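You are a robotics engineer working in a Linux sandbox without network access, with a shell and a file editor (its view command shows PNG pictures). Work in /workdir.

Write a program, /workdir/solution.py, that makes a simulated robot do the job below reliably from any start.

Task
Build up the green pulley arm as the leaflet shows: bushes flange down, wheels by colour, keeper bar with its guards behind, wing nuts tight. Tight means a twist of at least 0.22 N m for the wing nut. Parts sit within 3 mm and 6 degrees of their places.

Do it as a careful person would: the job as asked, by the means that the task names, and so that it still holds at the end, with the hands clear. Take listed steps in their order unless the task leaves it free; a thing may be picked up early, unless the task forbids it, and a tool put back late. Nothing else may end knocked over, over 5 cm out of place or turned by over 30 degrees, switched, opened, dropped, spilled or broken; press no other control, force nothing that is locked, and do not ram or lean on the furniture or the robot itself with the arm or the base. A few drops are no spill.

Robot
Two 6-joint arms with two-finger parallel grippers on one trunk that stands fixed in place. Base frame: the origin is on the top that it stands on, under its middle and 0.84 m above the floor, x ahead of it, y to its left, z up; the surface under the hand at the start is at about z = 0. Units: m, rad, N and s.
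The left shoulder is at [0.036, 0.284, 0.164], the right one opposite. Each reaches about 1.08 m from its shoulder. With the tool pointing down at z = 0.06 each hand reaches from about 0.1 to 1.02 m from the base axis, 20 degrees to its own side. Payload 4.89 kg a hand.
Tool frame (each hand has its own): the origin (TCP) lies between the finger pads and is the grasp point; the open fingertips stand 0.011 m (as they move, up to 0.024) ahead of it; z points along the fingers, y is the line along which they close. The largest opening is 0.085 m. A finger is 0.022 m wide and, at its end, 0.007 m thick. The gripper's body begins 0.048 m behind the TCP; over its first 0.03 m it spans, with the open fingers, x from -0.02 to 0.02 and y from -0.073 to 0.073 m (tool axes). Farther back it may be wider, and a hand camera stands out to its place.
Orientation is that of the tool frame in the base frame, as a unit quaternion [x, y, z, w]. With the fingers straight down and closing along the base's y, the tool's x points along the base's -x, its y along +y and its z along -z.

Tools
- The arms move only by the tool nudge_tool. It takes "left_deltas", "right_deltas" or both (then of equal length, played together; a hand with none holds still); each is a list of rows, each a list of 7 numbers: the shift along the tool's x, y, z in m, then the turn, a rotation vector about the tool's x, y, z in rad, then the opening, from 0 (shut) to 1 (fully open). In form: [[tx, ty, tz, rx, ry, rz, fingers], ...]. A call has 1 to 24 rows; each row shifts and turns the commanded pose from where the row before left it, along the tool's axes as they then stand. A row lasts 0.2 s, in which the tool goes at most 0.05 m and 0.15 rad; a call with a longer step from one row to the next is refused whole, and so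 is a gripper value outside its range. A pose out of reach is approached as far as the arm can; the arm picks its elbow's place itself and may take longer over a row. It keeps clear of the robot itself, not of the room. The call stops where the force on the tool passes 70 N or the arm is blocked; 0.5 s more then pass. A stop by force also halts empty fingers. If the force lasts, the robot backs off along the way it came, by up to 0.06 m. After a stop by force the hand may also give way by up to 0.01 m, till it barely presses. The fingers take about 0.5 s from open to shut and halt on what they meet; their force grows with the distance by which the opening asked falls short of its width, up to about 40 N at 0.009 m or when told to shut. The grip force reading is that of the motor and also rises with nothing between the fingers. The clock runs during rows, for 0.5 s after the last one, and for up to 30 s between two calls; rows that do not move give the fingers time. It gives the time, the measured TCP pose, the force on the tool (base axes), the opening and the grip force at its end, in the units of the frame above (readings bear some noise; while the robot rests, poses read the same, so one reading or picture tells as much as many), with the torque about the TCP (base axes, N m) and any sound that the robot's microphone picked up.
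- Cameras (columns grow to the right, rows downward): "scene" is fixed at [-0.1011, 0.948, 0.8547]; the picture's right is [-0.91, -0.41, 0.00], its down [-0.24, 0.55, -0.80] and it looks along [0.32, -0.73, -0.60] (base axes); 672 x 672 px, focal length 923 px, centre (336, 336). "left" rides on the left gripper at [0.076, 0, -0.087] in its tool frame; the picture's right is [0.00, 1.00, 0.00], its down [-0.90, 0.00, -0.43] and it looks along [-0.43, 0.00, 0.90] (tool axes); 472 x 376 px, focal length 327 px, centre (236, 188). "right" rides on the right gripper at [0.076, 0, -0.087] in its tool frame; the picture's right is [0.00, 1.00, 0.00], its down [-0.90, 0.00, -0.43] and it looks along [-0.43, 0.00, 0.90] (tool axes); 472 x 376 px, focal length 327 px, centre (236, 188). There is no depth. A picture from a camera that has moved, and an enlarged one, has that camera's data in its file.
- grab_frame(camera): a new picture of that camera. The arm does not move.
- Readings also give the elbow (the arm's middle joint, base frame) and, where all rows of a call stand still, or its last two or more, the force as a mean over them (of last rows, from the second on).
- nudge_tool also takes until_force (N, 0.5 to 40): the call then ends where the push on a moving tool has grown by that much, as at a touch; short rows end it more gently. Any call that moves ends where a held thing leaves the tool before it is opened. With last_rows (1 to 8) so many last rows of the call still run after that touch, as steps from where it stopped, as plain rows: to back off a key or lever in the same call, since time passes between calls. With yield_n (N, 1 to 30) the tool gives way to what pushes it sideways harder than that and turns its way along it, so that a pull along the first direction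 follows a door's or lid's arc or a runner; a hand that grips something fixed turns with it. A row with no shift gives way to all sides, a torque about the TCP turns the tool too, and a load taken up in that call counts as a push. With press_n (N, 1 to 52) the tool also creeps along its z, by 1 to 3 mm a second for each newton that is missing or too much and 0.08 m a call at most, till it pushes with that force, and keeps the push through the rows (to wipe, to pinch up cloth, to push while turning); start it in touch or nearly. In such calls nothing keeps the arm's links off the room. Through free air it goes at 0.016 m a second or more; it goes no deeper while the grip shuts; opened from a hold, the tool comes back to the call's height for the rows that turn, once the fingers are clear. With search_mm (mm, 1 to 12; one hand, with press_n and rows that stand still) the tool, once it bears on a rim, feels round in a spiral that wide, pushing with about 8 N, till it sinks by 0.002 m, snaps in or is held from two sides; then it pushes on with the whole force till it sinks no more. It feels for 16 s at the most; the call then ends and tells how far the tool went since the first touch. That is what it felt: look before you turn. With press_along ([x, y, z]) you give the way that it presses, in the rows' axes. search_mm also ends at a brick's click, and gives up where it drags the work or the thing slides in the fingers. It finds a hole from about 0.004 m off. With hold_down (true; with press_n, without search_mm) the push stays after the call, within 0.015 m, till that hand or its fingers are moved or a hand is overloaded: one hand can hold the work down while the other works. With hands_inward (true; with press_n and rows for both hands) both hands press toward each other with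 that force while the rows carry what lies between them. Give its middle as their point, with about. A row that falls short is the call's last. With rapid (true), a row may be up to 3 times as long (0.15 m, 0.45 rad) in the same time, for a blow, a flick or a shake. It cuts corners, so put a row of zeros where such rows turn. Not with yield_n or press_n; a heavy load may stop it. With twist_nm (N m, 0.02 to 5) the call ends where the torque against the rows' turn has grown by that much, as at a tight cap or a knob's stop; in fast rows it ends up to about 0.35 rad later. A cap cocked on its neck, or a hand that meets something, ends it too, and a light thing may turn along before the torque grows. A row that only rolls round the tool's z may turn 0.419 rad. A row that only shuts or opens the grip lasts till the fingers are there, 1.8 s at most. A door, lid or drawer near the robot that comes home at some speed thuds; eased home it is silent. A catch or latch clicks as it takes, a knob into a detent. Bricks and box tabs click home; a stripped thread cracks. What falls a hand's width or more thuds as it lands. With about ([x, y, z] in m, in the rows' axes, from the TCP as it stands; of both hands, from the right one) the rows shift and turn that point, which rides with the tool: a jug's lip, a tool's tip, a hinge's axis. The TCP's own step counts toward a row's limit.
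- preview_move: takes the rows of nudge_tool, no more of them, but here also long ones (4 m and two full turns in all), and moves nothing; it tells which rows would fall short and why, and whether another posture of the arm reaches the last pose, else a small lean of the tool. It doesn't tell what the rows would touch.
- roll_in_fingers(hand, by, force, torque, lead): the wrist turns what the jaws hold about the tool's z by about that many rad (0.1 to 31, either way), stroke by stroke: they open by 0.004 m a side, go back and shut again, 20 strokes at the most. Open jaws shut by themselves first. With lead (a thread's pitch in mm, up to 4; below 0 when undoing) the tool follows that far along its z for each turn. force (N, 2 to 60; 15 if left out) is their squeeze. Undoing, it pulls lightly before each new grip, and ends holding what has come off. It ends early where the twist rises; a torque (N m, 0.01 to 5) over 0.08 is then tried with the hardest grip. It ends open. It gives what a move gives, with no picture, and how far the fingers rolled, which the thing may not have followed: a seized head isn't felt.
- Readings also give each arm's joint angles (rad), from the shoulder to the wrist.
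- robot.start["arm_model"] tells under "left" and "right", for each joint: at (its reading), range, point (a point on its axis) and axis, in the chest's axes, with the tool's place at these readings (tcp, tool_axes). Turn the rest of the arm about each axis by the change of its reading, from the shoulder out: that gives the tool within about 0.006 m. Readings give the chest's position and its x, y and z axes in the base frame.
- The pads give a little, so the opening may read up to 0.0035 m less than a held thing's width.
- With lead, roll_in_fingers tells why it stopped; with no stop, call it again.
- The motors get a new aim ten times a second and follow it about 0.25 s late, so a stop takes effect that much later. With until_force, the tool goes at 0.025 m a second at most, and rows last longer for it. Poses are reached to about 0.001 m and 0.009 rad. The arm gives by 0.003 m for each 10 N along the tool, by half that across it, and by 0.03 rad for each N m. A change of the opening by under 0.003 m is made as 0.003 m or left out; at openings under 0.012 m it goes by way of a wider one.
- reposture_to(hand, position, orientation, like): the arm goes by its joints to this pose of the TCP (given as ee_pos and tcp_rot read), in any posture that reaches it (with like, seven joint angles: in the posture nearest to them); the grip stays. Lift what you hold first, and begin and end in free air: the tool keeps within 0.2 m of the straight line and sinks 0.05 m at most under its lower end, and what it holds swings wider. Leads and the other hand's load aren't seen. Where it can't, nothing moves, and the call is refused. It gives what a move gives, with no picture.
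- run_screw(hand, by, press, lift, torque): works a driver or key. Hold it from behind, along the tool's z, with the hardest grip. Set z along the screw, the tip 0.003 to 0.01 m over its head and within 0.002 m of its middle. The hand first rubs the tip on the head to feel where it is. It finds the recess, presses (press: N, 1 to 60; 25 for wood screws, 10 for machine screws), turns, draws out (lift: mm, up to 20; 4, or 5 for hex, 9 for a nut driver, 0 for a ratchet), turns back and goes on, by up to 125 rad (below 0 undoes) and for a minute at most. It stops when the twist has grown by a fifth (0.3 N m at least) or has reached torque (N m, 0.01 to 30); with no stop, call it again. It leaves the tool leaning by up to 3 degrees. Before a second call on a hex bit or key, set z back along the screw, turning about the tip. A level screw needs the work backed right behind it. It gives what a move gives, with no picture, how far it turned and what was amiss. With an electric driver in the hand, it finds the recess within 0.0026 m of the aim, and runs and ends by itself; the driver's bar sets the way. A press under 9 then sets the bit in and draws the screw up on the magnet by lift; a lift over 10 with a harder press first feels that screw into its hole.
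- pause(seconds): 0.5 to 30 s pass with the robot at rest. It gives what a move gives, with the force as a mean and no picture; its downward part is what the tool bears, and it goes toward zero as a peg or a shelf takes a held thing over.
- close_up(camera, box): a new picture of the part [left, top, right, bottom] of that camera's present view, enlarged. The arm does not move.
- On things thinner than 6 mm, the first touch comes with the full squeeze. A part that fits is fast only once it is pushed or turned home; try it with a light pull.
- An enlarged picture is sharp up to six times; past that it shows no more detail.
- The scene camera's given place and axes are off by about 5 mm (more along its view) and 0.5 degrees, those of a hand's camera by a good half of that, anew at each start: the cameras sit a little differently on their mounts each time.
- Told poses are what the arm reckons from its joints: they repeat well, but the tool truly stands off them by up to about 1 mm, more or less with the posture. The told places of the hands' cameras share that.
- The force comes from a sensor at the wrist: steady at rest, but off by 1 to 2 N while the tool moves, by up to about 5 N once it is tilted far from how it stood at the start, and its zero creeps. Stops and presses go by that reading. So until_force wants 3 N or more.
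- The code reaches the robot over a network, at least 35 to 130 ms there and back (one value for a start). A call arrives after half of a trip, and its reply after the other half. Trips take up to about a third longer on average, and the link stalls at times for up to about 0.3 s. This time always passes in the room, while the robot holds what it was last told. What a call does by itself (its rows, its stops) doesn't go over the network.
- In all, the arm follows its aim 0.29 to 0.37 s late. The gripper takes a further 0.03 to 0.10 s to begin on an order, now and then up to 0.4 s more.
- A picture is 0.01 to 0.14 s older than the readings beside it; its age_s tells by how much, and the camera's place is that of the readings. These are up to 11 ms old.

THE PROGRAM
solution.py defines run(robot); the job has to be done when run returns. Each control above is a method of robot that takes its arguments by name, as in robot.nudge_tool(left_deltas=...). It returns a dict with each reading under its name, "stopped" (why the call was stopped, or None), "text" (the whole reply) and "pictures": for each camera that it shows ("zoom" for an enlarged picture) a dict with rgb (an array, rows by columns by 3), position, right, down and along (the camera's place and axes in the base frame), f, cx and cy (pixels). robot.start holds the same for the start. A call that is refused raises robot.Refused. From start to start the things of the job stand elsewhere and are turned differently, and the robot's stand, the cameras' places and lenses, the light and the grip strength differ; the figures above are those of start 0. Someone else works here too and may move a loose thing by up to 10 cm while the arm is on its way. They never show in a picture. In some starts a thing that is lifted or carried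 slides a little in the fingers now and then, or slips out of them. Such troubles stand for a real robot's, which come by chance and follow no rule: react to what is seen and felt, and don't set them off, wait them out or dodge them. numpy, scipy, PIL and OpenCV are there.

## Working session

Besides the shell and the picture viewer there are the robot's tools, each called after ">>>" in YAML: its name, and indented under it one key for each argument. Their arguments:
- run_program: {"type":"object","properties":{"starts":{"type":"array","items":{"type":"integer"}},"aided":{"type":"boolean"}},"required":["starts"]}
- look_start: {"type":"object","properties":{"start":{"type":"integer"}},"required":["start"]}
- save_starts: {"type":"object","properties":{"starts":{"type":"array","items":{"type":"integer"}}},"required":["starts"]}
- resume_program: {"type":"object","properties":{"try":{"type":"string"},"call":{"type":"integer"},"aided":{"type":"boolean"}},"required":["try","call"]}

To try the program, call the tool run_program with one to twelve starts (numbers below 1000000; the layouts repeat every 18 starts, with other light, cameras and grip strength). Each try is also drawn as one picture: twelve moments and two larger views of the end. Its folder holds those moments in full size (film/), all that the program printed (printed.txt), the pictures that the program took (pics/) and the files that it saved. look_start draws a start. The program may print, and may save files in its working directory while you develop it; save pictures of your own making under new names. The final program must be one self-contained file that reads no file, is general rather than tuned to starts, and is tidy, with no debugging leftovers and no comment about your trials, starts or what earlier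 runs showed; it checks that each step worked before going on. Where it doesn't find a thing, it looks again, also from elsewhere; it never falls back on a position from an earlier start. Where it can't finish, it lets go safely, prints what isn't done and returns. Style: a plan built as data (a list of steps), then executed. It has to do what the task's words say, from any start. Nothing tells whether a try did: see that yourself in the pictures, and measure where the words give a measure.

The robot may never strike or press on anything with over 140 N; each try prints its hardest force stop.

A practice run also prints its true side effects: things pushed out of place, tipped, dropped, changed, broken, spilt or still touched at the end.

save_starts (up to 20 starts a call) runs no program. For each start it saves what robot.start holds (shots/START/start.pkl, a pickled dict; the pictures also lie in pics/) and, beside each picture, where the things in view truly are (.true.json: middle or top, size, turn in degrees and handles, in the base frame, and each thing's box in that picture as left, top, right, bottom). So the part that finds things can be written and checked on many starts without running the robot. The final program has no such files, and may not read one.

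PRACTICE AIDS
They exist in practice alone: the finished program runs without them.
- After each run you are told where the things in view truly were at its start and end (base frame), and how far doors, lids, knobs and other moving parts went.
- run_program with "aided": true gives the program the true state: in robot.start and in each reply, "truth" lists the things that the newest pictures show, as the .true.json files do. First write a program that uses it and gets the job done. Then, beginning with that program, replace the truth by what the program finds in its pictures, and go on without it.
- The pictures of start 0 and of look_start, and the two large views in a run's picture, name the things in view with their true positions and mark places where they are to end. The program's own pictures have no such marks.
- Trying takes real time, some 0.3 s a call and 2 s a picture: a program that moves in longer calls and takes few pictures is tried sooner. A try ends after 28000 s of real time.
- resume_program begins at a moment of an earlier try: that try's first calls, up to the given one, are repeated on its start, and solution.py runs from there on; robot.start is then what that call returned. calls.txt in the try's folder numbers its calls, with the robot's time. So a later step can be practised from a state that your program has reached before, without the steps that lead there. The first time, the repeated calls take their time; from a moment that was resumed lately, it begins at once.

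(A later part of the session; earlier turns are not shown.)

```bash
cd /workdir && python3 -c "
import json,pickle
for s in range(18):
    d=json.load(open(f'shots/{s}/pics/000_scene.true.json'))
    st=pickle.load(open(f'shots/{s}/start.pkl','rb'))
    print('START',s,'L',st['left_ee_pos'],'R',st['right_ee_pos'],'f',st['pictures']['left']['f'],st['pictures']['right']['f'])
    for t in d['things']:
        if t['name']=='lid': continue
        if 'size' not in t: print('   OTHER',t); continue
        print('   ',t['name'][:18].ljust(18),t['centre'],t['yaw'],t['tilt'],t['foot_top_z'], {k:v for k,v in t.items() if k not in ('name','centre','size','yaw','tilt','foot_top_z','box')} or '')
" > view/truths.txt; grep -E "START|arm|wing|keeper" view/truths.txt | cut -c1-160; grep OTHER view/truths.txt | cut -c1-200 | head -8; grep -vE "START|arm|wing|keeper|OTHER" view/truths.txt | awk '{print $1,$2,$(NF-2)}' | sort | uniq -c | head -40
```

```text
START 0 L [0.5759, 0.1945, 0.3463] R [0.6481, -0.3636, 0.287] f 326.9 326.9
    green pulley arm   [0.232, 0.006, 0.043] -90.0 0 [0.0, 0.085] 
    black keeper bar   [0.354, 0.015, 0.018] -90.0 0 [0.007, 0.029] 
    wing nut           [0.431, -0.015, 0.015] -180.0 0 [0.004, 0.025] 
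    wing nut           [0.431, -0.073, 0.015] -180.0 0 [0.004, 0.025] 
    wing nut           [0.346, -0.163, 0.015] -180.0 0 [0.004, 0.025] 
    wing nut           [0.347, -0.221, 0.015] -180.0 0 [0.004, 0.025] 
START 1 L [0.5213, 0.2082, 0.2655] R [0.5871, -0.2046, 0.2709] f 326.9 326.9
    green pulley arm   [0.232, 0.055, 0.043] -90.0 0 [0.0, 0.085] 
    black keeper bar   [0.356, 0.055, 0.018] -90.0 0 [0.007, 0.029] 
    wing nut           [0.433, 0.025, 0.015] 180.0 0 [0.004, 0.025] 
    wing nut           [0.433, -0.033, 0.015] 180.0 0 [0.004, 0.025] 
    wing nut           [0.334, -0.136, 0.013] 148.0 90 [0.004, 0.021] 
    wing nut           [0.348, -0.181, 0.015] 180.0 0 [0.004, 0.025] 
START 2 L [0.4894, 0.2745, 0.3468] R [0.5588, -0.2192, 0.2531] f 326.9 326.9
    green pulley arm   [0.232, 0.055, 0.043] -90.0 0 [0.0, 0.085] 
    black keeper bar   [0.356, 0.055, 0.018] -90.0 0 [0.007, 0.029] 
    wing nut           [0.433, 0.025, 0.015] 180.0 0 [0.004, 0.025] 
    wing nut           [0.433, -0.033, 0.015] 180.0 0 [0.004, 0.025] 
    wing nut           [0.348, -0.123, 0.015] 180.0 0 [0.004, 0.025] 
    wing nut           [0.346, -0.197, 0.013] 29.0 90 [0.004, 0.021] 
START 3 L [0.5454, 0.2535, 0.3355] R [0.5286, -0.1885, 0.2841] f 326.9 326.9
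    green pulley arm   [0.232, 0.055, 0.043] -90.0 0 [0.0, 0.085] 
    black keeper bar   [0.356, 0.055, 0.018] -90.0 0 [0.007, 0.029] 
    wing nut           [0.433, 0.025, 0.015] 180.0 0 [0.004, 0.025] 
    wing nut           [0.433, -0.033, 0.015] 180.0 0 [0.004, 0.025] 
    wing nut           [0.348, -0.123, 0.015] 180.0 0 [0.004, 0.025] 
    wing nut           [0.348, -0.181, 0.015] 180.0 0 [0.004, 0.025] 
START 4 L [0.6603, 0.3732, 0.3131] R [0.6326, -0.2821, 0.2539] f 326.9 326.9
    green pulley arm   [0.232, 0.056, 0.043] -90.0 0 [0.0, 0.085] 
    black keeper bar   [0.356, 0.055, 0.018] -90.0 0 [0.007, 0.029] 
    wing nut           [0.433, 0.025, 0.015] -180.0 0 [0.004, 0.025] 
    wing nut           [0.433, -0.033, 0.015] -180.0 0 [0.004, 0.025] 
    wing nut           [0.348, -0.123, 0.015] -180.0 0 [0.004, 0.025] 
    wing nut           [0.331, -0.167, 0.012] 126.0 90 [-0.002, 0.026] 
START 5 L [0.6164, 0.2139, 0.292] R [0.6598, -0.3195, 0.2915] f 326.9 326.9
    green pulley arm   [0.232, 0.006, 0.043] -90.0 0 [0.0, 0.085] 
    black keeper bar   [0.356, 0.005, 0.018] -90.0 0 [0.007, 0.029] 
    wing nut           [0.433, -0.025, 0.015] -180.0 0 [0.004, 0.025] 
    wing nut           [0.433, -0.083, 0.015] -180.0 0 [0.004, 0.025] 
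    wing nut           [0.348, -0.173, 0.015] -180.0 0 [0.004, 0.025] 
    wing nut           [0.348, -0.231, 0.015] -180.0 0 [0.004, 0.025] 
START 6 L [0.5893, 0.1929, 0.3437] R [0.5262, -0.2789, 0.3454] f 326.9 326.9
    green pulley arm   [0.232, 0.005, 0.043] -90.0 0 [0.0, 0.085] 
    black keeper bar   [0.356, 0.005, 0.018] -90.0 0 [0.007, 0.029] 
    wing nut           [0.433, -0.025, 0.015] 180.0 0 [0.004, 0.025] 
    wing nut           [0.433, -0.083, 0.015] -180.0 0 [0.004, 0.025] 
    wing nut           [0.348, -0.173, 0.015] 180.0 0 [0.004, 0.025] 
    wing nut           [0.348, -0.231, 0.015] 180.0 0 [0.004, 0.025] 
START 7 L [0.5413, 0.1485, 0.2661] R [0.6682, -0.3511, 0.2759] f 326.9 326.9
    green pulley arm   [0.232, 0.006, 0.043] -90.0 0 [0.0, 0.085] 
    black keeper bar   [0.356, 0.005, 0.018] -90.0 0 [0.007, 0.029] 
    wing nut           [0.433, -0.025, 0.015] -180.0 0 [0.004, 0.025] 
    wing nut           [0.349, -0.186, 0.012] 85.0 90 [-0.002, 0.026] 
    wing nut           [0.348, -0.231, 0.015] -180.0 0 [0.004, 0.025] 
START 8 L [0.5629, 0.2006, 0.3111] R [0.5181, -0.2989, 0.3269] f 326.9 326.9
    green pulley arm   [0.182, 0.006, 0.043] -90.0 0 [0.0, 0.085] 
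    black keeper bar   [0.306, 0.005, 0.018] -90.0 0 [0.007, 0.029] 
    wing nut           [0.383, -0.025, 0.015] -180.0 0 [0.004, 0.025] 
    wing nut           [0.383, -0.083, 0.015] -180.0 0 [0.004, 0.025] 
    wing nut           [0.298, -0.173, 0.015] -180.0 0 [0.004, 0.025] 
    wing nut           [0.31, -0.235, 0.013] -126.0 90 [0.004, 0.021] 
START 9 L [0.501, 0.2537, 0.2891] R [0.5347, -0.1691, 0.2854] f 326.9 326.9
    green pulley arm   [0.232, 0.055, 0.043] -90.0 0 [0.0, 0.085] 
    black keeper bar   [0.356, 0.055, 0.018] -90.0 0 [0.007, 0.029] 
    wing nut           [0.433, 0.025, 0.015] 180.0 0 [0.004, 0.025] 
    wing nut           [0.433, -0.033, 0.015] 180.0 0 [0.004, 0.025] 
    wing nut           [0.354, -0.142, 0.013] -159.0 90 [0.004, 0.021] 
    wing nut           [0.348, -0.181, 0.015] 180.0 0 [0.004, 0.025] 
START 10 L [0.5257, 0.1965, 0.2645] R [0.4843, -0.2834, 0.3505] f 326.9 326.9
    green pulley arm   [0.232, 0.005, 0.043] -90.0 0 [0.0, 0.085] 
    black keeper bar   [0.356, 0.005, 0.018] -90.0 0 [0.007, 0.029] 
    wing nut           [0.433, -0.025, 0.015] 180.0 0 [0.004, 0.025] 
    wing nut           [0.433, -0.083, 0.015] 180.0 0 [0.004, 0.025] 
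    wing nut           [0.348, -0.173, 0.015] 180.0 0 [0.004, 0.025] 
    wing nut           [0.348, -0.231, 0.015] 180.0 0 [0.004, 0.025] 
START 11 L [0.542, 0.146, 0.2834] R [0.4738, -0.3877, 0.3186] f 326.9 326.9
    green pulley arm   [0.232, -0.044, 0.043] -90.0 0 [0.0, 0.085] 
    black keeper bar   [0.356, -0.045, 0.018] -90.0 0 [0.007, 0.029] 
    wing nut           [0.433, -0.075, 0.015] -180.0 0 [0.004, 0.025] 
    wing nut           [0.433, -0.133, 0.015] -180.0 0 [0.004, 0.025] 
    wing nut           [0.348, -0.223, 0.015] -180.0 0 [0.004, 0.025] 
    wing nut           [0.348, -0.281, 0.015] -180.0 0 [0.004, 0.025] 
   OTHER {'name': 'bag sealer arm', 'centre': [0.48, -0.507, 0.159], 'handles': [[0.48, -0.425, 0.24]], 'moves': 'turns', 'axis': [-1.0, 0.0, 0.0], 'pivot': [0.
START 12 L [0.5467, 0.1268, 0.3057] R [0.6203, -0.3845, 0.3062] f 326.9 326.9
    green pulley arm   [0.232, -0.044, 0.043] -90.0 0 [0.0, 0.085] 
    black keeper bar   [0.356, -0.045, 0.018] -90.0 0 [0.007, 0.029] 
    wing nut           [0.433, -0.075, 0.015] -180.0 0 [0.004, 0.025] 
    wing nut           [0.433, -0.133, 0.015] -180.0 0 [0.004, 0.025] 
    wing nut           [0.361, -0.213, 0.013] 174.0 90 [0.004, 0.021] 
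    wing nut           [0.348, -0.281, 0.015] -180.0 0 [0.004, 0.025] 
START 13 L [0.547, 0.1234, 0.2541] R [0.532, -0.3666, 0.2896] f 326.9 326.9
    green pulley arm   [0.182, 0.005, 0.043] -90.0 0 [0.0, 0.085] 
    black keeper bar   [0.306, 0.005, 0.018] -90.0 0 [0.007, 0.029] 
    wing nut           [0.383, -0.025, 0.015] 180.0 0 [0.004, 0.025] 
    wing nut           [0.383, -0.083, 0.015] -180.0 0 [0.004, 0.025] 
    wing nut           [0.298, -0.173, 0.015] 180.0 0 [0.004, 0.025] 
    wing nut           [0.298, -0.231, 0.015] 180.0 0 [0.004, 0.025] 
START 14 L [0.6093, 0.3779, 0.3106] R [0.5536, -0.089, 0.3071] f 326.9 326.9
    green pulley arm   [0.232, 0.106, 0.043] -90.0 0 [0.0, 0.085] 
    black keeper bar   [0.356, 0.105, 0.018] -90.0 0 [0.007, 0.029] 
    wing nut           [0.433, 0.075, 0.015] -180.0 0 [0.004, 0.025] 
    wing nut           [0.433, 0.017, 0.015] -180.0 0 [0.004, 0.025] 
    wing nut           [0.348, -0.073, 0.015] -180.0 0 [0.004, 0.025] 
    wing nut           [0.369, -0.124, 0.012] 19.0 90 [-0.002, 0.026] 
START 15 L [0.523, 0.2043, 0.3485] R [0.5057, -0.2418, 0.2888] f 326.9 326.9
    green pulley arm   [0.182, 0.005, 0.043] -90.0 0 [0.0, 0.085] 
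    black keeper bar   [0.306, 0.005, 0.018] -90.0 0 [0.007, 0.029] 
    wing nut           [0.383, -0.025, 0.015] 180.0 0 [0.004, 0.025] 
    wing nut           [0.383, -0.083, 0.015] 180.0 0 [0.004, 0.025] 
    wing nut           [0.298, -0.173, 0.015] 180.0 0 [0.004, 0.025] 
    wing nut           [0.298, -0.231, 0.015] 180.0 0 [0.004, 0.025] 
START 16 L [0.536, 0.1665, 0.3569] R [0.6352, -0.417, 0.2561] f 326.9 326.9
    green pulley arm   [0.232, 0.005, 0.043] -90.0 0 [0.0, 0.085] 
    black keeper bar   [0.356, 0.005, 0.018] -90.0 0 [0.007, 0.029] 
    wing nut           [0.433, -0.025, 0.015] 180.0 0 [0.004, 0.025] 
    wing nut           [0.433, -0.083, 0.015] -180.0 0 [0.004, 0.025] 
    wing nut           [0.348, -0.173, 0.015] 180.0 0 [0.004, 0.025] 
    wing nut           [0.348, -0.231, 0.015] 180.0 0 [0.004, 0.025] 
START 17 L [0.6229, 0.2491, 0.3176] R [0.4886, -0.2764, 0.3137] f 326.9 326.9
    green pulley arm   [0.232, 0.005, 0.043] -90.0 0 [0.0, 0.085] 
    black keeper bar   [0.356, 0.005, 0.018] -90.0 0 [0.007, 0.029] 
    wing nut           [0.433, -0.025, 0.015] 180.0 0 [0.004, 0.025] 
    wing nut           [0.433, -0.083, 0.015] 180.0 0 [0.004, 0.025] 
    wing nut           [0.348, -0.173, 0.015] 180.0 0 [0.004, 0.025] 
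    wing nut           [0.348, -0.231, 0.015] 180.0 0 [0.004, 0.025] 
   OTHER {'name': 'spray bottle trigger', 'centre': [0.65, 0.233, 0.225], 'handles': [[0.65, 0.226, 0.22]], 'moves': 'turns', 'axis': [1.0, 0.0, 0.0], 'pivot': [0.65, 0.237, 0.248], 'now': -0.0, 'shut
   OTHER {'name': 'spray bottle trigger', 'centre': [0.65, 0.233, 0.225], 'handles': [[0.65, 0.226, 0.22]], 'moves': 'turns', 'axis': [1.0, 0.0, 0.0], 'pivot': [0.65, 0.237, 0.248], 'now': -0.0, 'shut
   OTHER {'name': 'spray bottle trigger', 'centre': [0.65, 0.184, 0.225], 'handles': [[0.65, 0.177, 0.22]], 'moves': 'turns', 'axis': [1.0, 0.0, 0.0], 'pivot': [0.65, 0.188, 0.248], 'now': -0.0, 'shut
   OTHER {'name': 'spray bottle trigger', 'centre': [0.65, 0.183, 0.225], 'handles': [[0.65, 0.176, 0.22]], 'moves': 'turns', 'axis': [1.0, 0.0, 0.0], 'pivot': [0.65, 0.187, 0.248], 'now': -0.0, 'shut
   OTHER {'name': 'spray bottle trigger', 'centre': [0.65, 0.184, 0.225], 'handles': [[0.65, 0.177, 0.22]], 'moves': 'turns', 'axis': [1.0, 0.0, 0.0], 'pivot': [0.65, 0.188, 0.248], 'now': -0.0, 'shut
   OTHER {'name': 'spray bottle trigger', 'centre': [0.6, 0.184, 0.225], 'handles': [[0.6, 0.177, 0.22]], 'moves': 'turns', 'axis': [1.0, 0.0, 0.0], 'pivot': [0.6, 0.188, 0.248], 'now': -0.0, 'shut_op
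   OTHER {'name': 'spray bottle trigger', 'centre': [0.65, 0.233, 0.225], 'handles': [[0.65, 0.226, 0.22]], 'moves': 'turns', 'axis': [1.0, 0.0, 0.0], 'pivot': [0.65, 0.237, 0.248], 'now': -0.0, 'shut
   OTHER {'name': 'spray bottle trigger', 'centre': [0.65, 0.183, 0.225], 'handles': [[0.65, 0.176, 0.22]], 'moves': 'turns', 'axis': [1.0, 0.0, 0.0], 'pivot': [0.65, 0.187, 0.248], 'now': -0.0, 'shut
     18 blue pulley 0
     71 brass bush 0
     18 red pulley 0
     18 white pulley 0
     18 yellow pulley 0
```

```bash
mkdir -p /workdir/dev && cd /workdir && cat > dev/base.py <<'EOF'
import math, pickle, time
import numpy as np
import cv2
from scipy.spatial.transform import Rotation as Rot

DOWN = np.diag([-1.0, 1.0, -1.0])

def rz(a): return Rot.from_rotvec([0, 0, a]).as_matrix()
def ry(a): return Rot.from_rotvec([0, a, 0]).as_matrix()
def rx(a): return Rot.from_rotvec([a, 0, 0]).as_matrix()

class Dev:
    def __init__(s, robot):
        s.r = robot; s.last = robot.start; s.n = 0
        s.grip = {h: min(1.0, robot.start[h + '_width'] / 0.085) for h in ('left', 'right')}
    def pose(s, h):
        return np.array(s.last[h + '_ee_pos'], float), Rot.from_quat(s.last[h + '_tcp_rot']).as_matrix()
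    def call(s, name, **kw):
        out = getattr(s.r, name)(**kw)
        if 'left_ee_pos' in out: s.last = out
        return out
    def rows(s, h, p1, R1, grip=None, step=0.045, turn=0.14):
        p0, R0 = s.pose(h)
        if grip is not None: s.grip[h] = grip
        rv = Rot.from_matrix(R0.T @ R1).as_rotvec()
        p1 = np.array(p1, float)
        n = max(1, math.ceil(max(np.linalg.norm(p1 - p0) / step, np.linalg.norm(rv) / turn)))
        R = R0; rows = []
        for i in range(n):
            rows.append([float(v) for v in (*(R.T @ (p1 - p0) / n), *(rv / n), s.grip[h])])
            R = R @ Rot.from_rotvec(rv / n).as_matrix()
        return rows
    def go(s, h, p1, R1=None, grip=None, step=0.045, turn=0.14, **kw):
        if R1 is None: R1 = s.pose(h)[1]
        rows = s.rows(h, p1, R1, grip, step, turn)
        for i in range(0, len(rows), 24):
            out = s.call('nudge_tool', **{h + '_deltas': rows[i:i + 24]}, **kw)
            if out['stopped']: break
        p, R = s.pose(h)
        print('go', h, 't', out['time_s'], 'aim', np.round(p1, 4), 'err mm', np.round((p - p1) * 1000, 1), 'rot', np.round(Rot.from_matrix(R1.T @ R).as_rotvec(), 4), 'F', out[h + '_contact_force'], 'w', out[h + '_width'], 'stop', out['stopped'])
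        return out
    def save(s, name, out, cam):
        pic = out['pictures'][cam]
        pickle.dump({'pic': pic, 'truth': out.get('truth'), 'read': {k: v for k, v in s.last.items() if k not in ('pictures', 'truth', 'arm_model')}}, open(f'{name}.pkl', 'wb'))
        return pic
    def grab(s, name, h):
        return s.save(name, s.r.grab_frame(camera=h), h)
    def zoom(s, name, h, box):
        return s.save(name, s.r.close_up(camera=h, box=[int(v) for v in box]), 'zoom')

def project(pic, P):
    d = np.asarray(P, float) - pic['position']
    z = d @ pic['along']
    return np.stack([pic['cx'] + pic['f'] * (d @ pic['right']) / z, pic['cy'] + pic['f'] * (d @ pic['down']) / z], -1)
EOF
cat > dev/e1.py <<'EOF'
def run(robot):
    d = Dev(robot)
    o = d.go('left', [0.40, 0.20, 0.36], DOWN)
    print(o['text']); print(o.keys(), o['pictures'].keys())
    o = d.go('left', [0.40, 0.0, 0.30], ry(-0.6) @ DOWN)
    o = robot.grab_frame(camera='left'); print(o['text']); print(o.keys())
    d.save('leaf', o, 'left')
    o = robot.close_up(camera='left', box=[0, 0, 236, 188]); print(o['text']); print({k: (v if k != 'rgb' else v.shape) for k, v in o['pictures']['zoom'].items()})
    d.go('left', [0.44, 0.0, 0.20], ry(-0.6) @ DOWN)
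    d.grab('leaf2', 'left')
    for i, b in enumerate([[0, 0, 236, 188], [236, 0, 472, 188], [0, 150, 236, 338], [236, 150, 472, 338], [118, 0, 354, 188]]):
        d.zoom(f'leafz{i}', 'left', b)
    d.go('left', [0.30, 0.05, 0.30], ry(0.44) @ DOWN)
    d.grab('top', 'left')
    d.go('left', [0.30, 0.05, 0.30], DOWN)
    d.grab('top2', 'left')
EOF
cat dev/base.py dev/e1.py > solution.py
```

```text
(no output)
```

>>> run_program:
  starts: [1]
  aided: true

```text
start 1: the program ran to its end; ended at 10 s after 15 calls; force stops 0; side effects: none; picture: runs/002_start1/film.png
truly, at the start (base frame, m): green pulley arm middle [0.232, 0.055, 0.043], turned -90.0 degrees; brass bush middle [0.348, 0.29, 0.015], turned -90.0 degrees; red pulley wheel middle [0.43, -0.091, 0.012], turned -90.0 degrees; brass bush middle [0.348, 0.24, 0.015], turned -90.0 degrees; yellow pulley wheel middle [0.43, 0.283, 0.012], turned -90.0 degrees; brass bush middle [0.433, 0.14, 0.015], turned -90.0 degrees; white pulley wheel middle [0.43, -0.173, 0.012], turned -90.0 degrees; brass bush middle [0.433, 0.085, 0.015], turned -90.0 degrees; blue pulley wheel middle [0.43, 0.201, 0.012], turned -90.0 degrees; black keeper bar middle [0.356, 0.055, 0.018], turned -90.0 degrees; wing nut middle [0.433, 0.025, 0.015], turned 180.0 degrees; wing nut middle [0.433, -0.033, 0.015], turned 180.0 degrees; wing nut middle [0.334, -0.136, 0.013], turned 148.0 degrees; wing nut middle [0.348, -0.181, 0.015], turned 180.0 degrees; lid middle [0.573, -0.306, 0.18], turned 92.0 degrees; spray bottle trigger middle [0.65, 0.233, 0.225], turned to -0.0 degrees (shut 0.0, open 20.0)
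truly, at the end (base frame, m): green pulley arm middle [0.232, 0.055, 0.043], turned -90.0 degrees; brass bush middle [0.348, 0.29, 0.015], turned -90.0 degrees; red pulley wheel middle [0.43, -0.091, 0.012], turned -90.0 degrees; brass bush middle [0.348, 0.24, 0.015], turned -90.0 degrees; yellow pulley wheel middle [0.43, 0.283, 0.012], turned -90.0 degrees; brass bush middle [0.433, 0.14, 0.015], turned -90.0 degrees; white pulley wheel middle [0.43, -0.173, 0.012], turned -90.0 degrees; brass bush middle [0.433, 0.085, 0.015], turned -90.0 degrees; blue pulley wheel middle [0.43, 0.201, 0.012], turned -90.0 degrees; black keeper bar middle [0.356, 0.055, 0.018], turned -90.0 degrees; wing nut middle [0.433, 0.025, 0.015], turned 180.0 degrees; wing nut middle [0.433, -0.033, 0.015], turned 180.0 degrees; wing nut middle [0.334, -0.136, 0.013], turned 148.0 degrees; wing nut middle [0.348, -0.181, 0.015], turned 180.0 degrees; lid middle [0.573, -0.306, 0.18], turned 92.0 degrees; lid middle [0.727, -0.318, 0.17], turned 84.0 degrees
truly, parts that move: spray bottle trigger turns from 0 (shut) to 20 (open) degrees: -0 at the start, -0 to -0 on the way, -0 at the end
go left t 1.6 aim [0.4  0.2  0.36] err mm [-0.8  0.1  0.3] rot [ 0.    -0.004  0.   ] F [1.0, -0.9, 0.0] w 0.0851 stop None
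time_s: 1.6
left_ee_pos: [0.3992, 0.2001, 0.3603]
left_tcp_rot: [0.0, 1.0, 0.0, 0.002]
left_contact_force: [1.0, -0.9, 0.0]
left_torque: [0.14, 0.15, 0.0]
left_width: 0.0851
left_grip_force: 0.1
left_joint angles: [0.237, -0.264, 0.0, 1.763, 1.504, 1.571, 0.237]
left_elbow: [-0.0491, 0.439, 0.5741]
right_ee_pos: [0.5871, -0.2045, 0.2708]
right_tcp_rot: [0.0, 1.0, 0.0, 0.0]
right_contact_force: [-0.1, -0.1, 0.0]
right_torque: [0.02, 0.0, 0.0]
right_width: 0.0851
right_grip_force: 0.0
right_joint angles: [0.15, 0.161, 0.0, 1.592, 1.751, 1.571, 0.15]
right_elbow: [0.1259, -0.4031, 0.584]
left joints allow a turn about the tool's z of: [3.142, -2.793]
chest position: [0.0, -0.0001, 0.1642]
chest axes: [[1.0, 0.0001, 0.0], [-0.0001, 1.0, 0.0], [0.0, 0.0, 1.0]]
dict_keys(['stopped', 'text', 'time_s', 'left_ee_pos', 'left_tcp_rot', 'left_contact_force', 'left_torque', 'left_width', 'left_grip_force', 'left_joint angles', 'left_elbow', 'right_ee_pos', 'right_tcp_rot', 'right_contact_force', 'right_torque', 'right_width', 'right_grip_force', 'right_joint angles', 'right_elbow', "left joints allow a turn about the tool's z of", 'chest position', 'chest axes', 'truth', 'pictures']) dict_keys([])
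go left t 3.3 aim [0.4 0.  0.3] err mm [-0.2  0.3 -0.7] rot [-0.0044  0.0052 -0.0007] F [2.5, -0.5, 0.3] w 0.0851 stop None
taken
dict_keys(['stopped', 'text', 'taken', 'truth', 'pictures'])
2.00 times; it has an f, cx and cy of its own
{'position': array([ 2.883e-01, -3.000e-04,  3.281e-01]), 'right': array([-4.e-04,  1.e+00, -2.e-04]), 'down': array([5.054e-01, 4.000e-04, 8.628e-01]), 'along': array([ 8.628e-01,  3.000e-04, -5.054e-01]), 'f': 653.9, 'cx': 472.0, 'cy': 376.0, 'age_s': 0.048, 'rgb': (376, 472, 3)}
go left t 4.9 aim [0.44 0.   0.2 ] err mm [ 0.9 -0.5  0.4] rot [0.0069 0.0014 0.002 ] F [1.7, -0.9, 1.3] w 0.0851 stop None
go left t 8.0 aim [0.3  0.05 0.3 ] err mm [-0.3 -0.2 -0.2] rot [-0.003  -0.0087 -0.0048] F [0.4, 0.0, 0.7] w 0.0851 stop None
go left t 9.7 aim [0.3  0.05 0.3 ] err mm [ 0.2 -0.8  0.5] rot [ 0.006  0.008 -0.002] F [0.2, -0.3, 0.3] w 0.0851 stop None
```

```bash
cd /workdir && ls -R runs/002_start1 | head -60; cat runs/002_start1/calls.txt | cut -c1-200; python3 -c "
from PIL import Image
import pickle,glob
fs=['leaf','leaf2','leafz0','leafz1','leafz2','leafz3','leafz4','top','top2']
W=Image.new('RGB',(472*3,376*3))
for i,f in enumerate(fs):
    g=glob.glob('runs/002_start1/**/'+f+'.pkl',recursive=True)[0]
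    im=Image.fromarray(pickle.load(open(g,'rb'))['pic']['rgb']); print(im.size)
    W.paste(im.rotate(180),((i%3)*472,(i//3)*376))
W.save('view/a.png')
"
```

```text
runs/002_start1:
calls.txt
film
film.png
leaf.pkl
leaf2.pkl
leafz0.pkl
leafz1.pkl
leafz2.pkl
leafz3.pkl
leafz4.pkl
pics
printed.txt
solution.py
top.pkl
top2.pkl

runs/002_start1/film:
00_0s.png
01_0s.png
02_0s.png
03_5s.png
04_5s.png
05_5s.png
06_5s.png
07_5s.png
08_5s.png
09_10s.png
10_10s.png
11_10s.png

runs/002_start1/pics:
000_left.json
000_left.png
000_right.json
000_right.png
000_scene.json
000_scene.png
003_left.json
003_left.png
004_zoom.json
004_zoom.png
006_left.json
006_left.png
008_zoom.json
008_zoom.png
009_zoom.json
009_zoom.png
010_zoom.json
010_zoom.png
011_zoom.json
011_zoom.png
012_zoom.json
012_zoom.png
014_left.json
014_left.png
016_left.json
016_left.png
1 1.6 s nudge_tool
2 3.3 s nudge_tool
3 3.4 s grab_frame
4 3.6 s close_up
5 4.9 s nudge_tool
6 5.0 s grab_frame
7 5.2 s close_up
8 5.3 s close_up
9 5.4 s close_up
10 5.5 s close_up
11 5.7 s close_up
12 8.0 s nudge_tool
13 8.2 s grab_frame
14 9.7 s nudge_tool
15 9.8 s grab_frame
(472, 376)
(472, 376)
(472, 376)
(472, 376)
(472, 376)
(472, 376)
(472, 376)
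(472, 376)
(472, 376)
```

View /workdir/view/a.png

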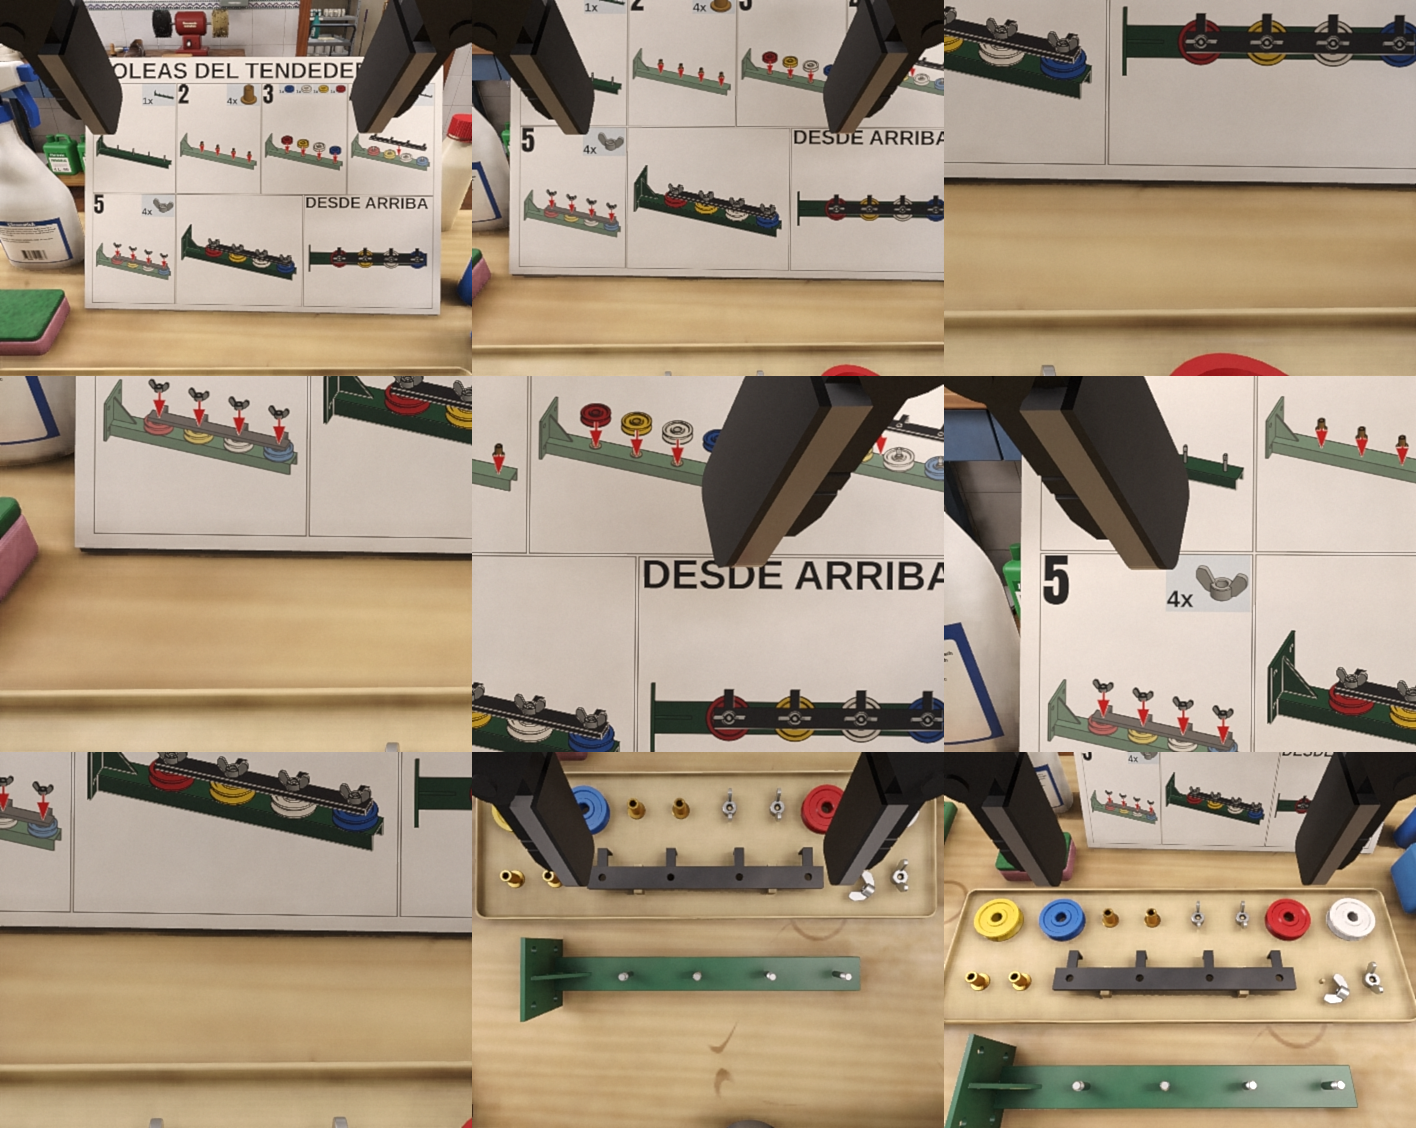

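View /workdir/runs/002_start1/film.png

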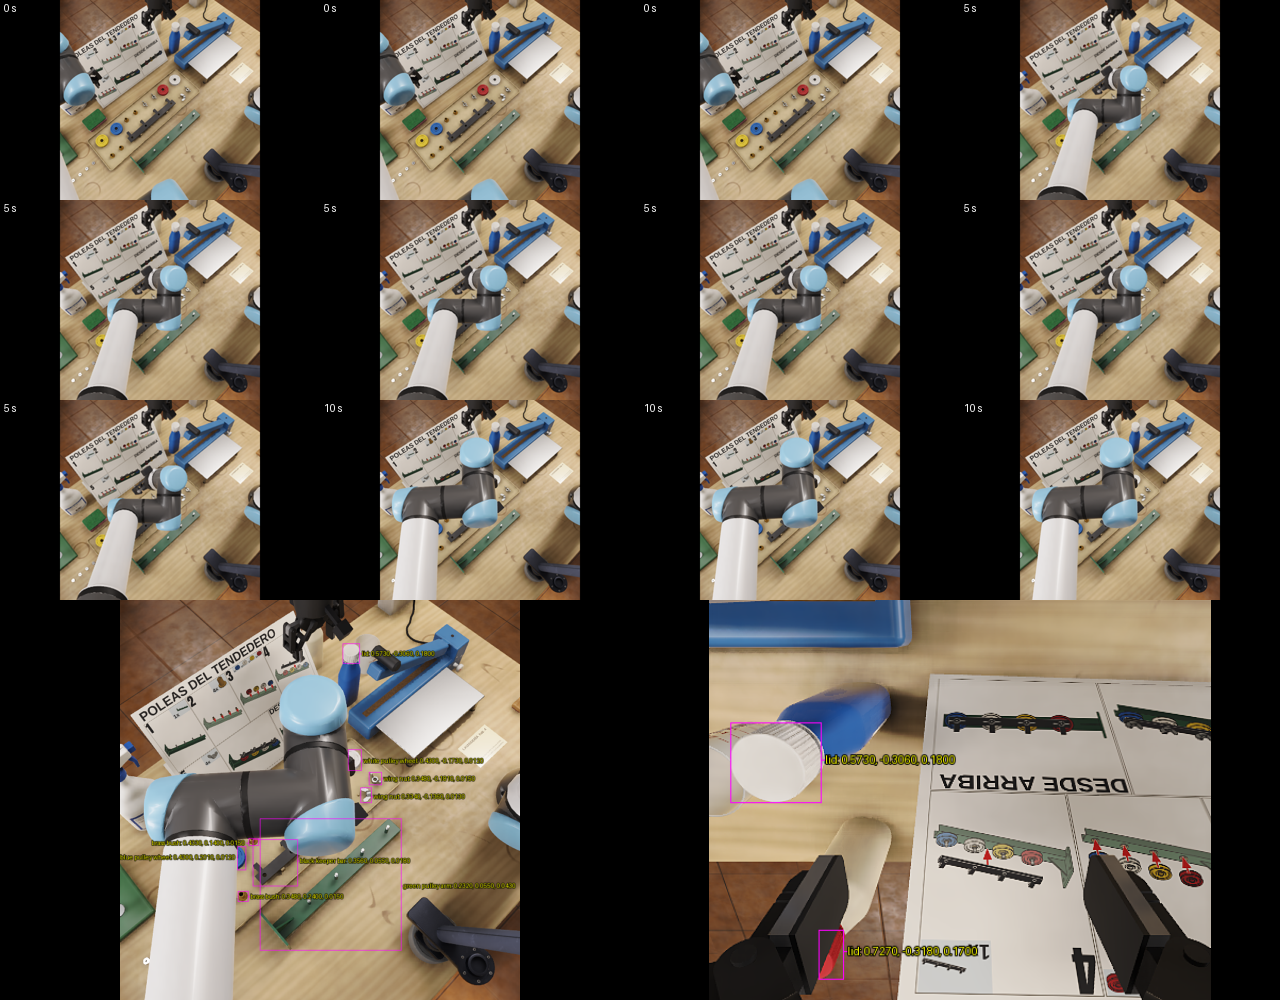

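```bash
cd /workdir && cat >> dev/base.py <<'EOF'

CAM_P = np.array([0.076, 0, -0.087])
CAM_A = np.array([-0.43, 0, 0.903])
def look_pose(target, dist, pitch=0.0, yaw=0.0):
    R = rz(yaw) @ ry(pitch) @ DOWN
    return np.array(target) - R @ (CAM_P + CAM_A * dist), R
def zoom_at(d, name, h, P, size):
    pic = d.grab(name + '_w', h)
    c = project(pic, P); z = (np.array(P) - pic['position']) @ pic['along']
    w = max(79, size * pic['f'] / z); hh = w * 376 / 472
    return d.zoom(name, h, [c[0] - w / 2, c[1] - hh / 2, c[0] + w / 2, c[1] + hh / 2])
EOF
cat > dev/e2.py <<'EOF'
def run(robot):
    d = Dev(robot)
    d.go('left', [0.40, 0.20, 0.30], DOWN)
    d.go('right', [0.42, -0.40, 0.40], DOWN)
    T = dict(bush=([0.348, 0.29, 0.015], .05), wheel=([0.43, 0.201, 0.012], .085), bar=([0.356, 0.14, 0.018], .12), nut=([0.348, -0.181, 0.015], .06), tip=([0.334, -0.136, 0.013], .06),
             stud=([0.232, -0.09, 0.045], .09))
    for k, (P, size) in T.items():
        for j, (dist, pitch, yaw) in enumerate([(0.2, 0.44, 0), (0.2, -0.45, 0), (0.2, -0.35, -1.2)]):
            p, R = look_pose(P, dist, pitch, yaw)
            d.go('left', p, R)
            zoom_at(d, f'{k}{j}', 'left', P, size)
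        p, R = look_pose(P, 0.25)
        d.go('left', p, R)
EOF
cat dev/base.py dev/e2.py > solution.py
cat > dev/sheet.py <<'EOF'
import sys,glob,pickle
from PIL import Image, ImageDraw
run=sys.argv[1]; cols=int(sys.argv[2]); fs=sys.argv[3:]
rows=(len(fs)+cols-1)//cols
W=Image.new('RGB',(472*cols,376*rows))
for i,f in enumerate(fs):
    try:
        if f.endswith('.png'): im=Image.open(f'{run}/pics/{f}').convert('RGB')
        else: im=Image.fromarray(pickle.load(open(f'{run}/{f}.pkl','rb'))['pic']['rgb'])
    except FileNotFoundError: continue
    im=im.resize((472,376)); ImageDraw.Draw(im).text((3,3),f,fill=(255,0,255))
    W.paste(im,((i%cols)*472,(i//cols)*376))
W.save('/workdir/view/a.png')
EOF
```

```text
(no output)
```

>>> run_program:
  starts: [1]
  aided: true

```text
start 1: the program ran to its end; ended at 61 s after 62 calls; force stops 0; side effects: none; picture: runs/003_start1/film.png
truly, at the start (base frame, m): green pulley arm middle [0.232, 0.055, 0.043], turned -90.0 degrees; brass bush middle [0.348, 0.29, 0.015], turned -90.0 degrees; red pulley wheel middle [0.43, -0.091, 0.012], turned -90.0 degrees; brass bush middle [0.348, 0.24, 0.015], turned -90.0 degrees; yellow pulley wheel middle [0.43, 0.283, 0.012], turned -90.0 degrees; brass bush middle [0.433, 0.14, 0.015], turned -90.0 degrees; white pulley wheel middle [0.43, -0.173, 0.012], turned -90.0 degrees; brass bush middle [0.433, 0.085, 0.015], turned -90.0 degrees; blue pulley wheel middle [0.43, 0.201, 0.012], turned -90.0 degrees; black keeper bar middle [0.356, 0.055, 0.018], turned -90.0 degrees; wing nut middle [0.433, 0.025, 0.015], turned 180.0 degrees; wing nut middle [0.433, -0.033, 0.015], turned 180.0 degrees; wing nut middle [0.334, -0.136, 0.013], turned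 148.0 degrees; wing nut middle [0.348, -0.181, 0.015], turned 180.0 degrees; lid middle [0.573, -0.306, 0.18], turned 92.0 degrees; spray bottle trigger middle [0.65, 0.233, 0.225], turned to -0.0 degrees (shut 0.0, open 20.0)
truly, at the end (base frame, m): green pulley arm middle [0.232, 0.055, 0.043], turned -90.0 degrees; brass bush middle [0.348, 0.29, 0.015], turned -90.0 degrees; red pulley wheel middle [0.43, -0.091, 0.012], turned -90.0 degrees; brass bush middle [0.348, 0.24, 0.015], turned -90.0 degrees; yellow pulley wheel middle [0.43, 0.283, 0.012], turned -90.0 degrees; brass bush middle [0.433, 0.14, 0.015], turned -90.0 degrees; white pulley wheel middle [0.43, -0.173, 0.012], turned -90.0 degrees; brass bush middle [0.433, 0.085, 0.015], turned -90.0 degrees; blue pulley wheel middle [0.43, 0.201, 0.012], turned -90.0 degrees; black keeper bar middle [0.356, 0.055, 0.018], turned -90.0 degrees; wing nut middle [0.433, 0.025, 0.015], turned 180.0 degrees; wing nut middle [0.334, -0.136, 0.013], turned 148.0 degrees; wing nut middle [0.348, -0.181, 0.015], turned 180.0 degrees; bag sealer arm middle [0.48, -0.408, 0.159], turned to -0.0 degrees (shut 0.0, open 24.0); lid middle [0.573, -0.306, 0.18], turned 92.0 degrees; long beige tray middle [0.388, 0.055, 0.011], turned -90.0 degrees
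truly, parts that move: spray bottle trigger turns from 0 (shut) to 20 (open) degrees: -0 at the start, -0 to -0 on the way, -0 at the end; bag sealer arm turns from 0 (shut) to 24 (open) degrees: -0 at the start, -0 to -0 on the way, -0 at the end
0.  -0.2] rot [0.     0.0003 0.    ] F [1.2, -1.0, 0.6] w 0.0851 stop None
go left t 19.4 aim [0.415  0.2397 0.0965] err mm [ 0.8 -0.6  0.1] rot [ 0.0007 -0.0012 -0.0005] F [-0.4, -1.1, -0.6] w 0.0851 stop None
go left t 22.2 aim [0.3985 0.201  0.1508] err mm [-0.9 -0.2 -0.7] rot [-0.006 -0.004  0.002] F [0.5, 0.1, 0.4] w 0.0851 stop None
go left t 23.7 aim [0.3868 0.14   0.1069] err mm [ 0.5 -0.6  0.1] rot [-0.0009 -0.0005  0.0039] F [-0.4, -0.1, 1.1] w 0.0851 stop None
go left t 26.1 aim [0.3063 0.14   0.0979] err mm [-0.7  0.   0.5] rot [ 0.0011  0.0003 -0.0043] F [1.8, -0.3, 0.3] w 0.0851 stop None
go left t 28.9 aim [0.341  0.1787 0.1025] err mm [ 0.8 -0.1  0.1] rot [ 0.0024 -0.0023 -0.0008] F [0.3, -1.1, -0.4] w 0.0851 stop None
go left t 31.7 aim [0.3245 0.14   0.1568] err mm [-0.4 -0.6  0. ] rot [-0.006 -0.004  0.   ] F [0.9, 0.9, 0.3] w 0.0851 stop None
go left t 34.0 aim [ 0.3788 -0.181   0.1039] err mm [-0.1 -0.5 -1. ] rot [-0.0063  0.0034  0.0006] F [-0.4, -0.7, 0.4] w 0.0851 stop None
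go left t 36.4 aim [ 0.2983 -0.181   0.0949] err mm [0.5 0.5 1.3] rot [ 0.0069  0.0022 -0.0057] F [1.5, -0.5, 0.9] w 0.0851 stop None
go left t 39.2 aim [ 0.333  -0.1423  0.0995] err mm [-0.3 -0.6 -0.6] rot [0.0007 0.0015 0.0024] F [0.5, -0.8, 0.8] w 0.0851 stop None
go left t 42.0 aim [ 0.3165 -0.181   0.1538] err mm [-0.6  0.  -0. ] rot [-0.002 -0.006 -0.004] F [0.6, -0.6, 0.0] w 0.0851 stop None
go left t 43.5 aim [ 0.3648 -0.136   0.1019] err mm [ 0.5  0.1 -0.1] rot [0.0039 0.0097 0.0009] F [-1.2, -0.3, 0.9] w 0.0851 stop None
go left t 45.9 aim [ 0.2843 -0.136   0.0929] err mm [ 0.3  0.3 -0.3] rot [-0.0004 -0.004  -0.002 ] F [1.9, -0.5, 0.9] w 0.0851 stop None
go left t 48.7 aim [ 0.319  -0.0973  0.0975] err mm [-0.7 -0.3  0. ] rot [ 0.0035 -0.0007 -0.001 ] F [-0.8, -0.6, 0.7] w 0.0851 stop None
go left t 51.5 aim [ 0.3025 -0.136   0.1518] err mm [-0.3  0.  -0.1] rot [-0.01  -0.004  0.   ] F [0.2, -0.2, 0.5] w 0.0851 stop None
go left t 53.0 aim [ 0.2628 -0.09    0.1339] err mm [0.4 0.  0.5] rot [0.0069 0.0015 0.0056] F [-0.3, -1.2, 0.1] w 0.0851 stop None
go left t 55.4 aim [ 0.1823 -0.09    0.1249] err mm [ 0.6  0.1 -0.9] rot [-0.0004  0.0022 -0.0019] F [1.1, -1.0, 0.4] w 0.0851 stop None
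go left t 58.2 aim [ 0.217  -0.0513  0.1295] err mm [-0.7 -0.3  0.6] rot [-0.0013 -0.0047  0.001 ] F [0.4, -0.8, 1.0] w 0.0851 stop None
go left t 61.0 aim [ 0.2005 -0.09    0.1838] err mm [-0.1 -0.1 -0.6] rot [-0.008 -0.002  0.002] F [-0.7, -0.9, 0.2] w 0.0851 stop None
```

```bash
cd /workdir && python3 dev/sheet.py runs/003_start1 3 bush0 bush1 bush2 wheel0 wheel1 wheel2 bar0 bar1 bar2 && cp view/a.png view/b.png && python3 dev/sheet.py runs/003_start1 3 nut0 nut1 nut2 tip0 tip1 tip2 stud0 stud1 stud2; python3 -c "
import pickle
d=pickle.load(open('runs/003_start1/stud0_w.pkl','rb')); print(d['truth'])
d=pickle.load(open('runs/003_start1/tip0.pkl','rb')); print(d['truth'])"
```

```text
[{'name': 'green pulley arm', 'centre': [0.232, 0.055, 0.043], 'size': [0.365, 0.084, 0.085], 'yaw': -90.0, 'tilt': 0, 'foot_top_z': [0.0, 0.085]}, {'name': 'brass bush', 'centre': [0.348, 0.29, 0.015], 'size': [0.022, 0.021, 0.022], 'yaw': -90.0, 'tilt': 0, 'foot_top_z': [0.004, 0.026]}, {'name': 'red pulley wheel', 'centre': [0.43, -0.091, 0.012], 'size': [0.056, 0.056, 0.016], 'yaw': -90.0, 'tilt': 0, 'foot_top_z': [0.004, 0.02]}, {'name': 'brass bush', 'centre': [0.348, 0.24, 0.015], 'size': [0.022, 0.021, 0.022], 'yaw': -90.0, 'tilt': 0, 'foot_top_z': [0.004, 0.026]}, {'name': 'yellow pulley wheel', 'centre': [0.43, 0.283, 0.012], 'size': [0.056, 0.056, 0.016], 'yaw': -90.0, 'tilt': 0, 'foot_top_z': [0.004, 0.02]}, {'name': 'brass bush', 'centre': [0.433, 0.14, 0.015], 'size': [0.022, 0.021, 0.022], 'yaw': -90.0, 'tilt': 0, 'foot_top_z': [0.004, 0.026]}, {'name': 'white pulley wheel', 'centre': [0.43, -0.173, 0.012], 'size': [0.056, 0.056, 0.016], 'yaw': -90.0, 'tilt': 0, 'foot_top_z': [0.004, 0.02]}, {'name': 'brass bush', 'centre': [0.433, 0.085, 0.015], 'size': [0.022, 0.021,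 0.022], 'yaw': -90.0, 'tilt': 0, 'foot_top_z': [0.004, 0.026]}, {'name': 'blue pulley wheel', 'centre': [0.43, 0.201, 0.012], 'size': [0.056, 0.056, 0.016], 'yaw': -90.0, 'tilt': 0, 'foot_top_z': [0.004, 0.02]}, {'name': 'black keeper bar', 'centre': [0.356, 0.055, 0.018], 'size': [0.276, 0.048, 0.022], 'yaw': -90.0, 'tilt': 0, 'foot_top_z': [0.007, 0.029]}, {'name': 'wing nut', 'centre': [0.433, 0.025, 0.015], 'size': [0.039, 0.017, 0.021], 'yaw': 180.0, 'tilt': 0, 'foot_top_z': [0.004, 0.025]}, {'name': 'wing nut', 'centre': [0.433, -0.033, 0.015], 'size': [0.039, 0.017, 0.021], 'yaw': 180.0, 'tilt': 0, 'foot_top_z': [0.004, 0.025]}, {'name': 'wing nut', 'centre': [0.334, -0.136, 0.013], 'size': [0.039, 0.017, 0.021], 'yaw': 148.0, 'tilt': 90, 'foot_top_z': [0.004, 0.021]}, {'name': 'wing nut', 'centre': [0.348, -0.181, 0.015], 'size': [0.039, 0.017, 0.021], 'yaw': 180.0, 'tilt': 0, 'foot_top_z': [0.004, 0.025]}, {'name': 'long beige tray', 'centre': [0.388, 0.055, 0.011], 'size': [0.56, 0.18, 0.021], 'yaw': -90.0, 'tilt': 0, 'foot_top_z': [0.0, 0.021]}, {'name': 'bag sealer arm', 'centre': [0.48, -0.408, 0.159], 'handles': [[0.48, -0.326, 0.24]], 'moves': 'turns', 'axis': [-1.0, 0.0, 0.0], 'pivot': [0.48, -0.585, 0.085], 'now': -0.0, 'shut_open': [0.0, 24.0]}]
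[{'name': 'green pulley arm', 'centre': [0.232, 0.055, 0.043], 'size': [0.365, 0.084, 0.085], 'yaw': -90.0, 'tilt': 0, 'foot_top_z': [0.0, 0.085]}, {'name': 'brass bush', 'centre': [0.348, 0.29, 0.015], 'size': [0.022, 0.021, 0.022], 'yaw': -90.0, 'tilt': 0, 'foot_top_z': [0.004, 0.026]}, {'name': 'red pulley wheel', 'centre': [0.43, -0.091, 0.012], 'size': [0.056, 0.056, 0.016], 'yaw': -90.0, 'tilt': 0, 'foot_top_z': [0.004, 0.02]}, {'name': 'brass bush', 'centre': [0.348, 0.24, 0.015], 'size': [0.022, 0.021, 0.022], 'yaw': -90.0, 'tilt': 0, 'foot_top_z': [0.004, 0.026]}, {'name': 'yellow pulley wheel', 'centre': [0.43, 0.283, 0.012], 'size': [0.056, 0.056, 0.016], 'yaw': -90.0, 'tilt': 0, 'foot_top_z': [0.004, 0.02]}, {'name': 'brass bush', 'centre': [0.433, 0.14, 0.015], 'size': [0.022, 0.021, 0.022], 'yaw': -90.0, 'tilt': 0, 'foot_top_z': [0.004, 0.026]}, {'name': 'white pulley wheel', 'centre': [0.43, -0.173, 0.012], 'size': [0.056, 0.056, 0.016], 'yaw': -90.0, 'tilt': 0, 'foot_top_z': [0.004, 0.02]}, {'name': 'brass bush', 'centre': [0.433, 0.085, 0.015], 'size': [0.022, 0.021, 0.022], 'yaw': -90.0, 'tilt': 0, 'foot_top_z': [0.004, 0.026]}, {'name': 'blue pulley wheel', 'centre': [0.43, 0.201, 0.012], 'size': [0.056, 0.056, 0.016], 'yaw': -90.0, 'tilt': 0, 'foot_top_z': [0.004, 0.02]}, {'name': 'black keeper bar', 'centre': [0.356, 0.055, 0.018], 'size': [0.276, 0.048, 0.022], 'yaw': -90.0, 'tilt': 0, 'foot_top_z': [0.007, 0.029]}, {'name': 'wing nut', 'centre': [0.433, 0.025, 0.015], 'size': [0.039, 0.017, 0.021], 'yaw': 180.0, 'tilt': 0, 'foot_top_z': [0.004, 0.025]}, {'name': 'wing nut', 'centre': [0.433, -0.033, 0.015], 'size': [0.039, 0.017, 0.021], 'yaw': 180.0, 'tilt': 0, 'foot_top_z': [0.004, 0.025]}, {'name': 'wing nut', 'centre': [0.334, -0.136, 0.013], 'size':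 [0.039, 0.017, 0.021], 'yaw': 148.0, 'tilt': 90, 'foot_top_z': [0.004, 0.021]}, {'name': 'wing nut', 'centre': [0.348, -0.181, 0.015], 'size': [0.039, 0.017, 0.021], 'yaw': 180.0, 'tilt': 0, 'foot_top_z': [0.004, 0.025]}, {'name': 'long beige tray', 'centre': [0.388, 0.055, 0.011], 'size': [0.56, 0.18, 0.021], 'yaw': -90.0, 'tilt': 0, 'foot_top_z': [0.0, 0.021]}, {'name': 'bag sealer arm', 'centre': [0.48, -0.408, 0.159], 'handles': [[0.48, -0.326, 0.24]], 'moves': 'turns', 'axis': [-1.0, 0.0, 0.0], 'pivot': [0.48, -0.585, 0.085], 'now': -0.0, 'shut_open': [0.0, 24.0]}]
```

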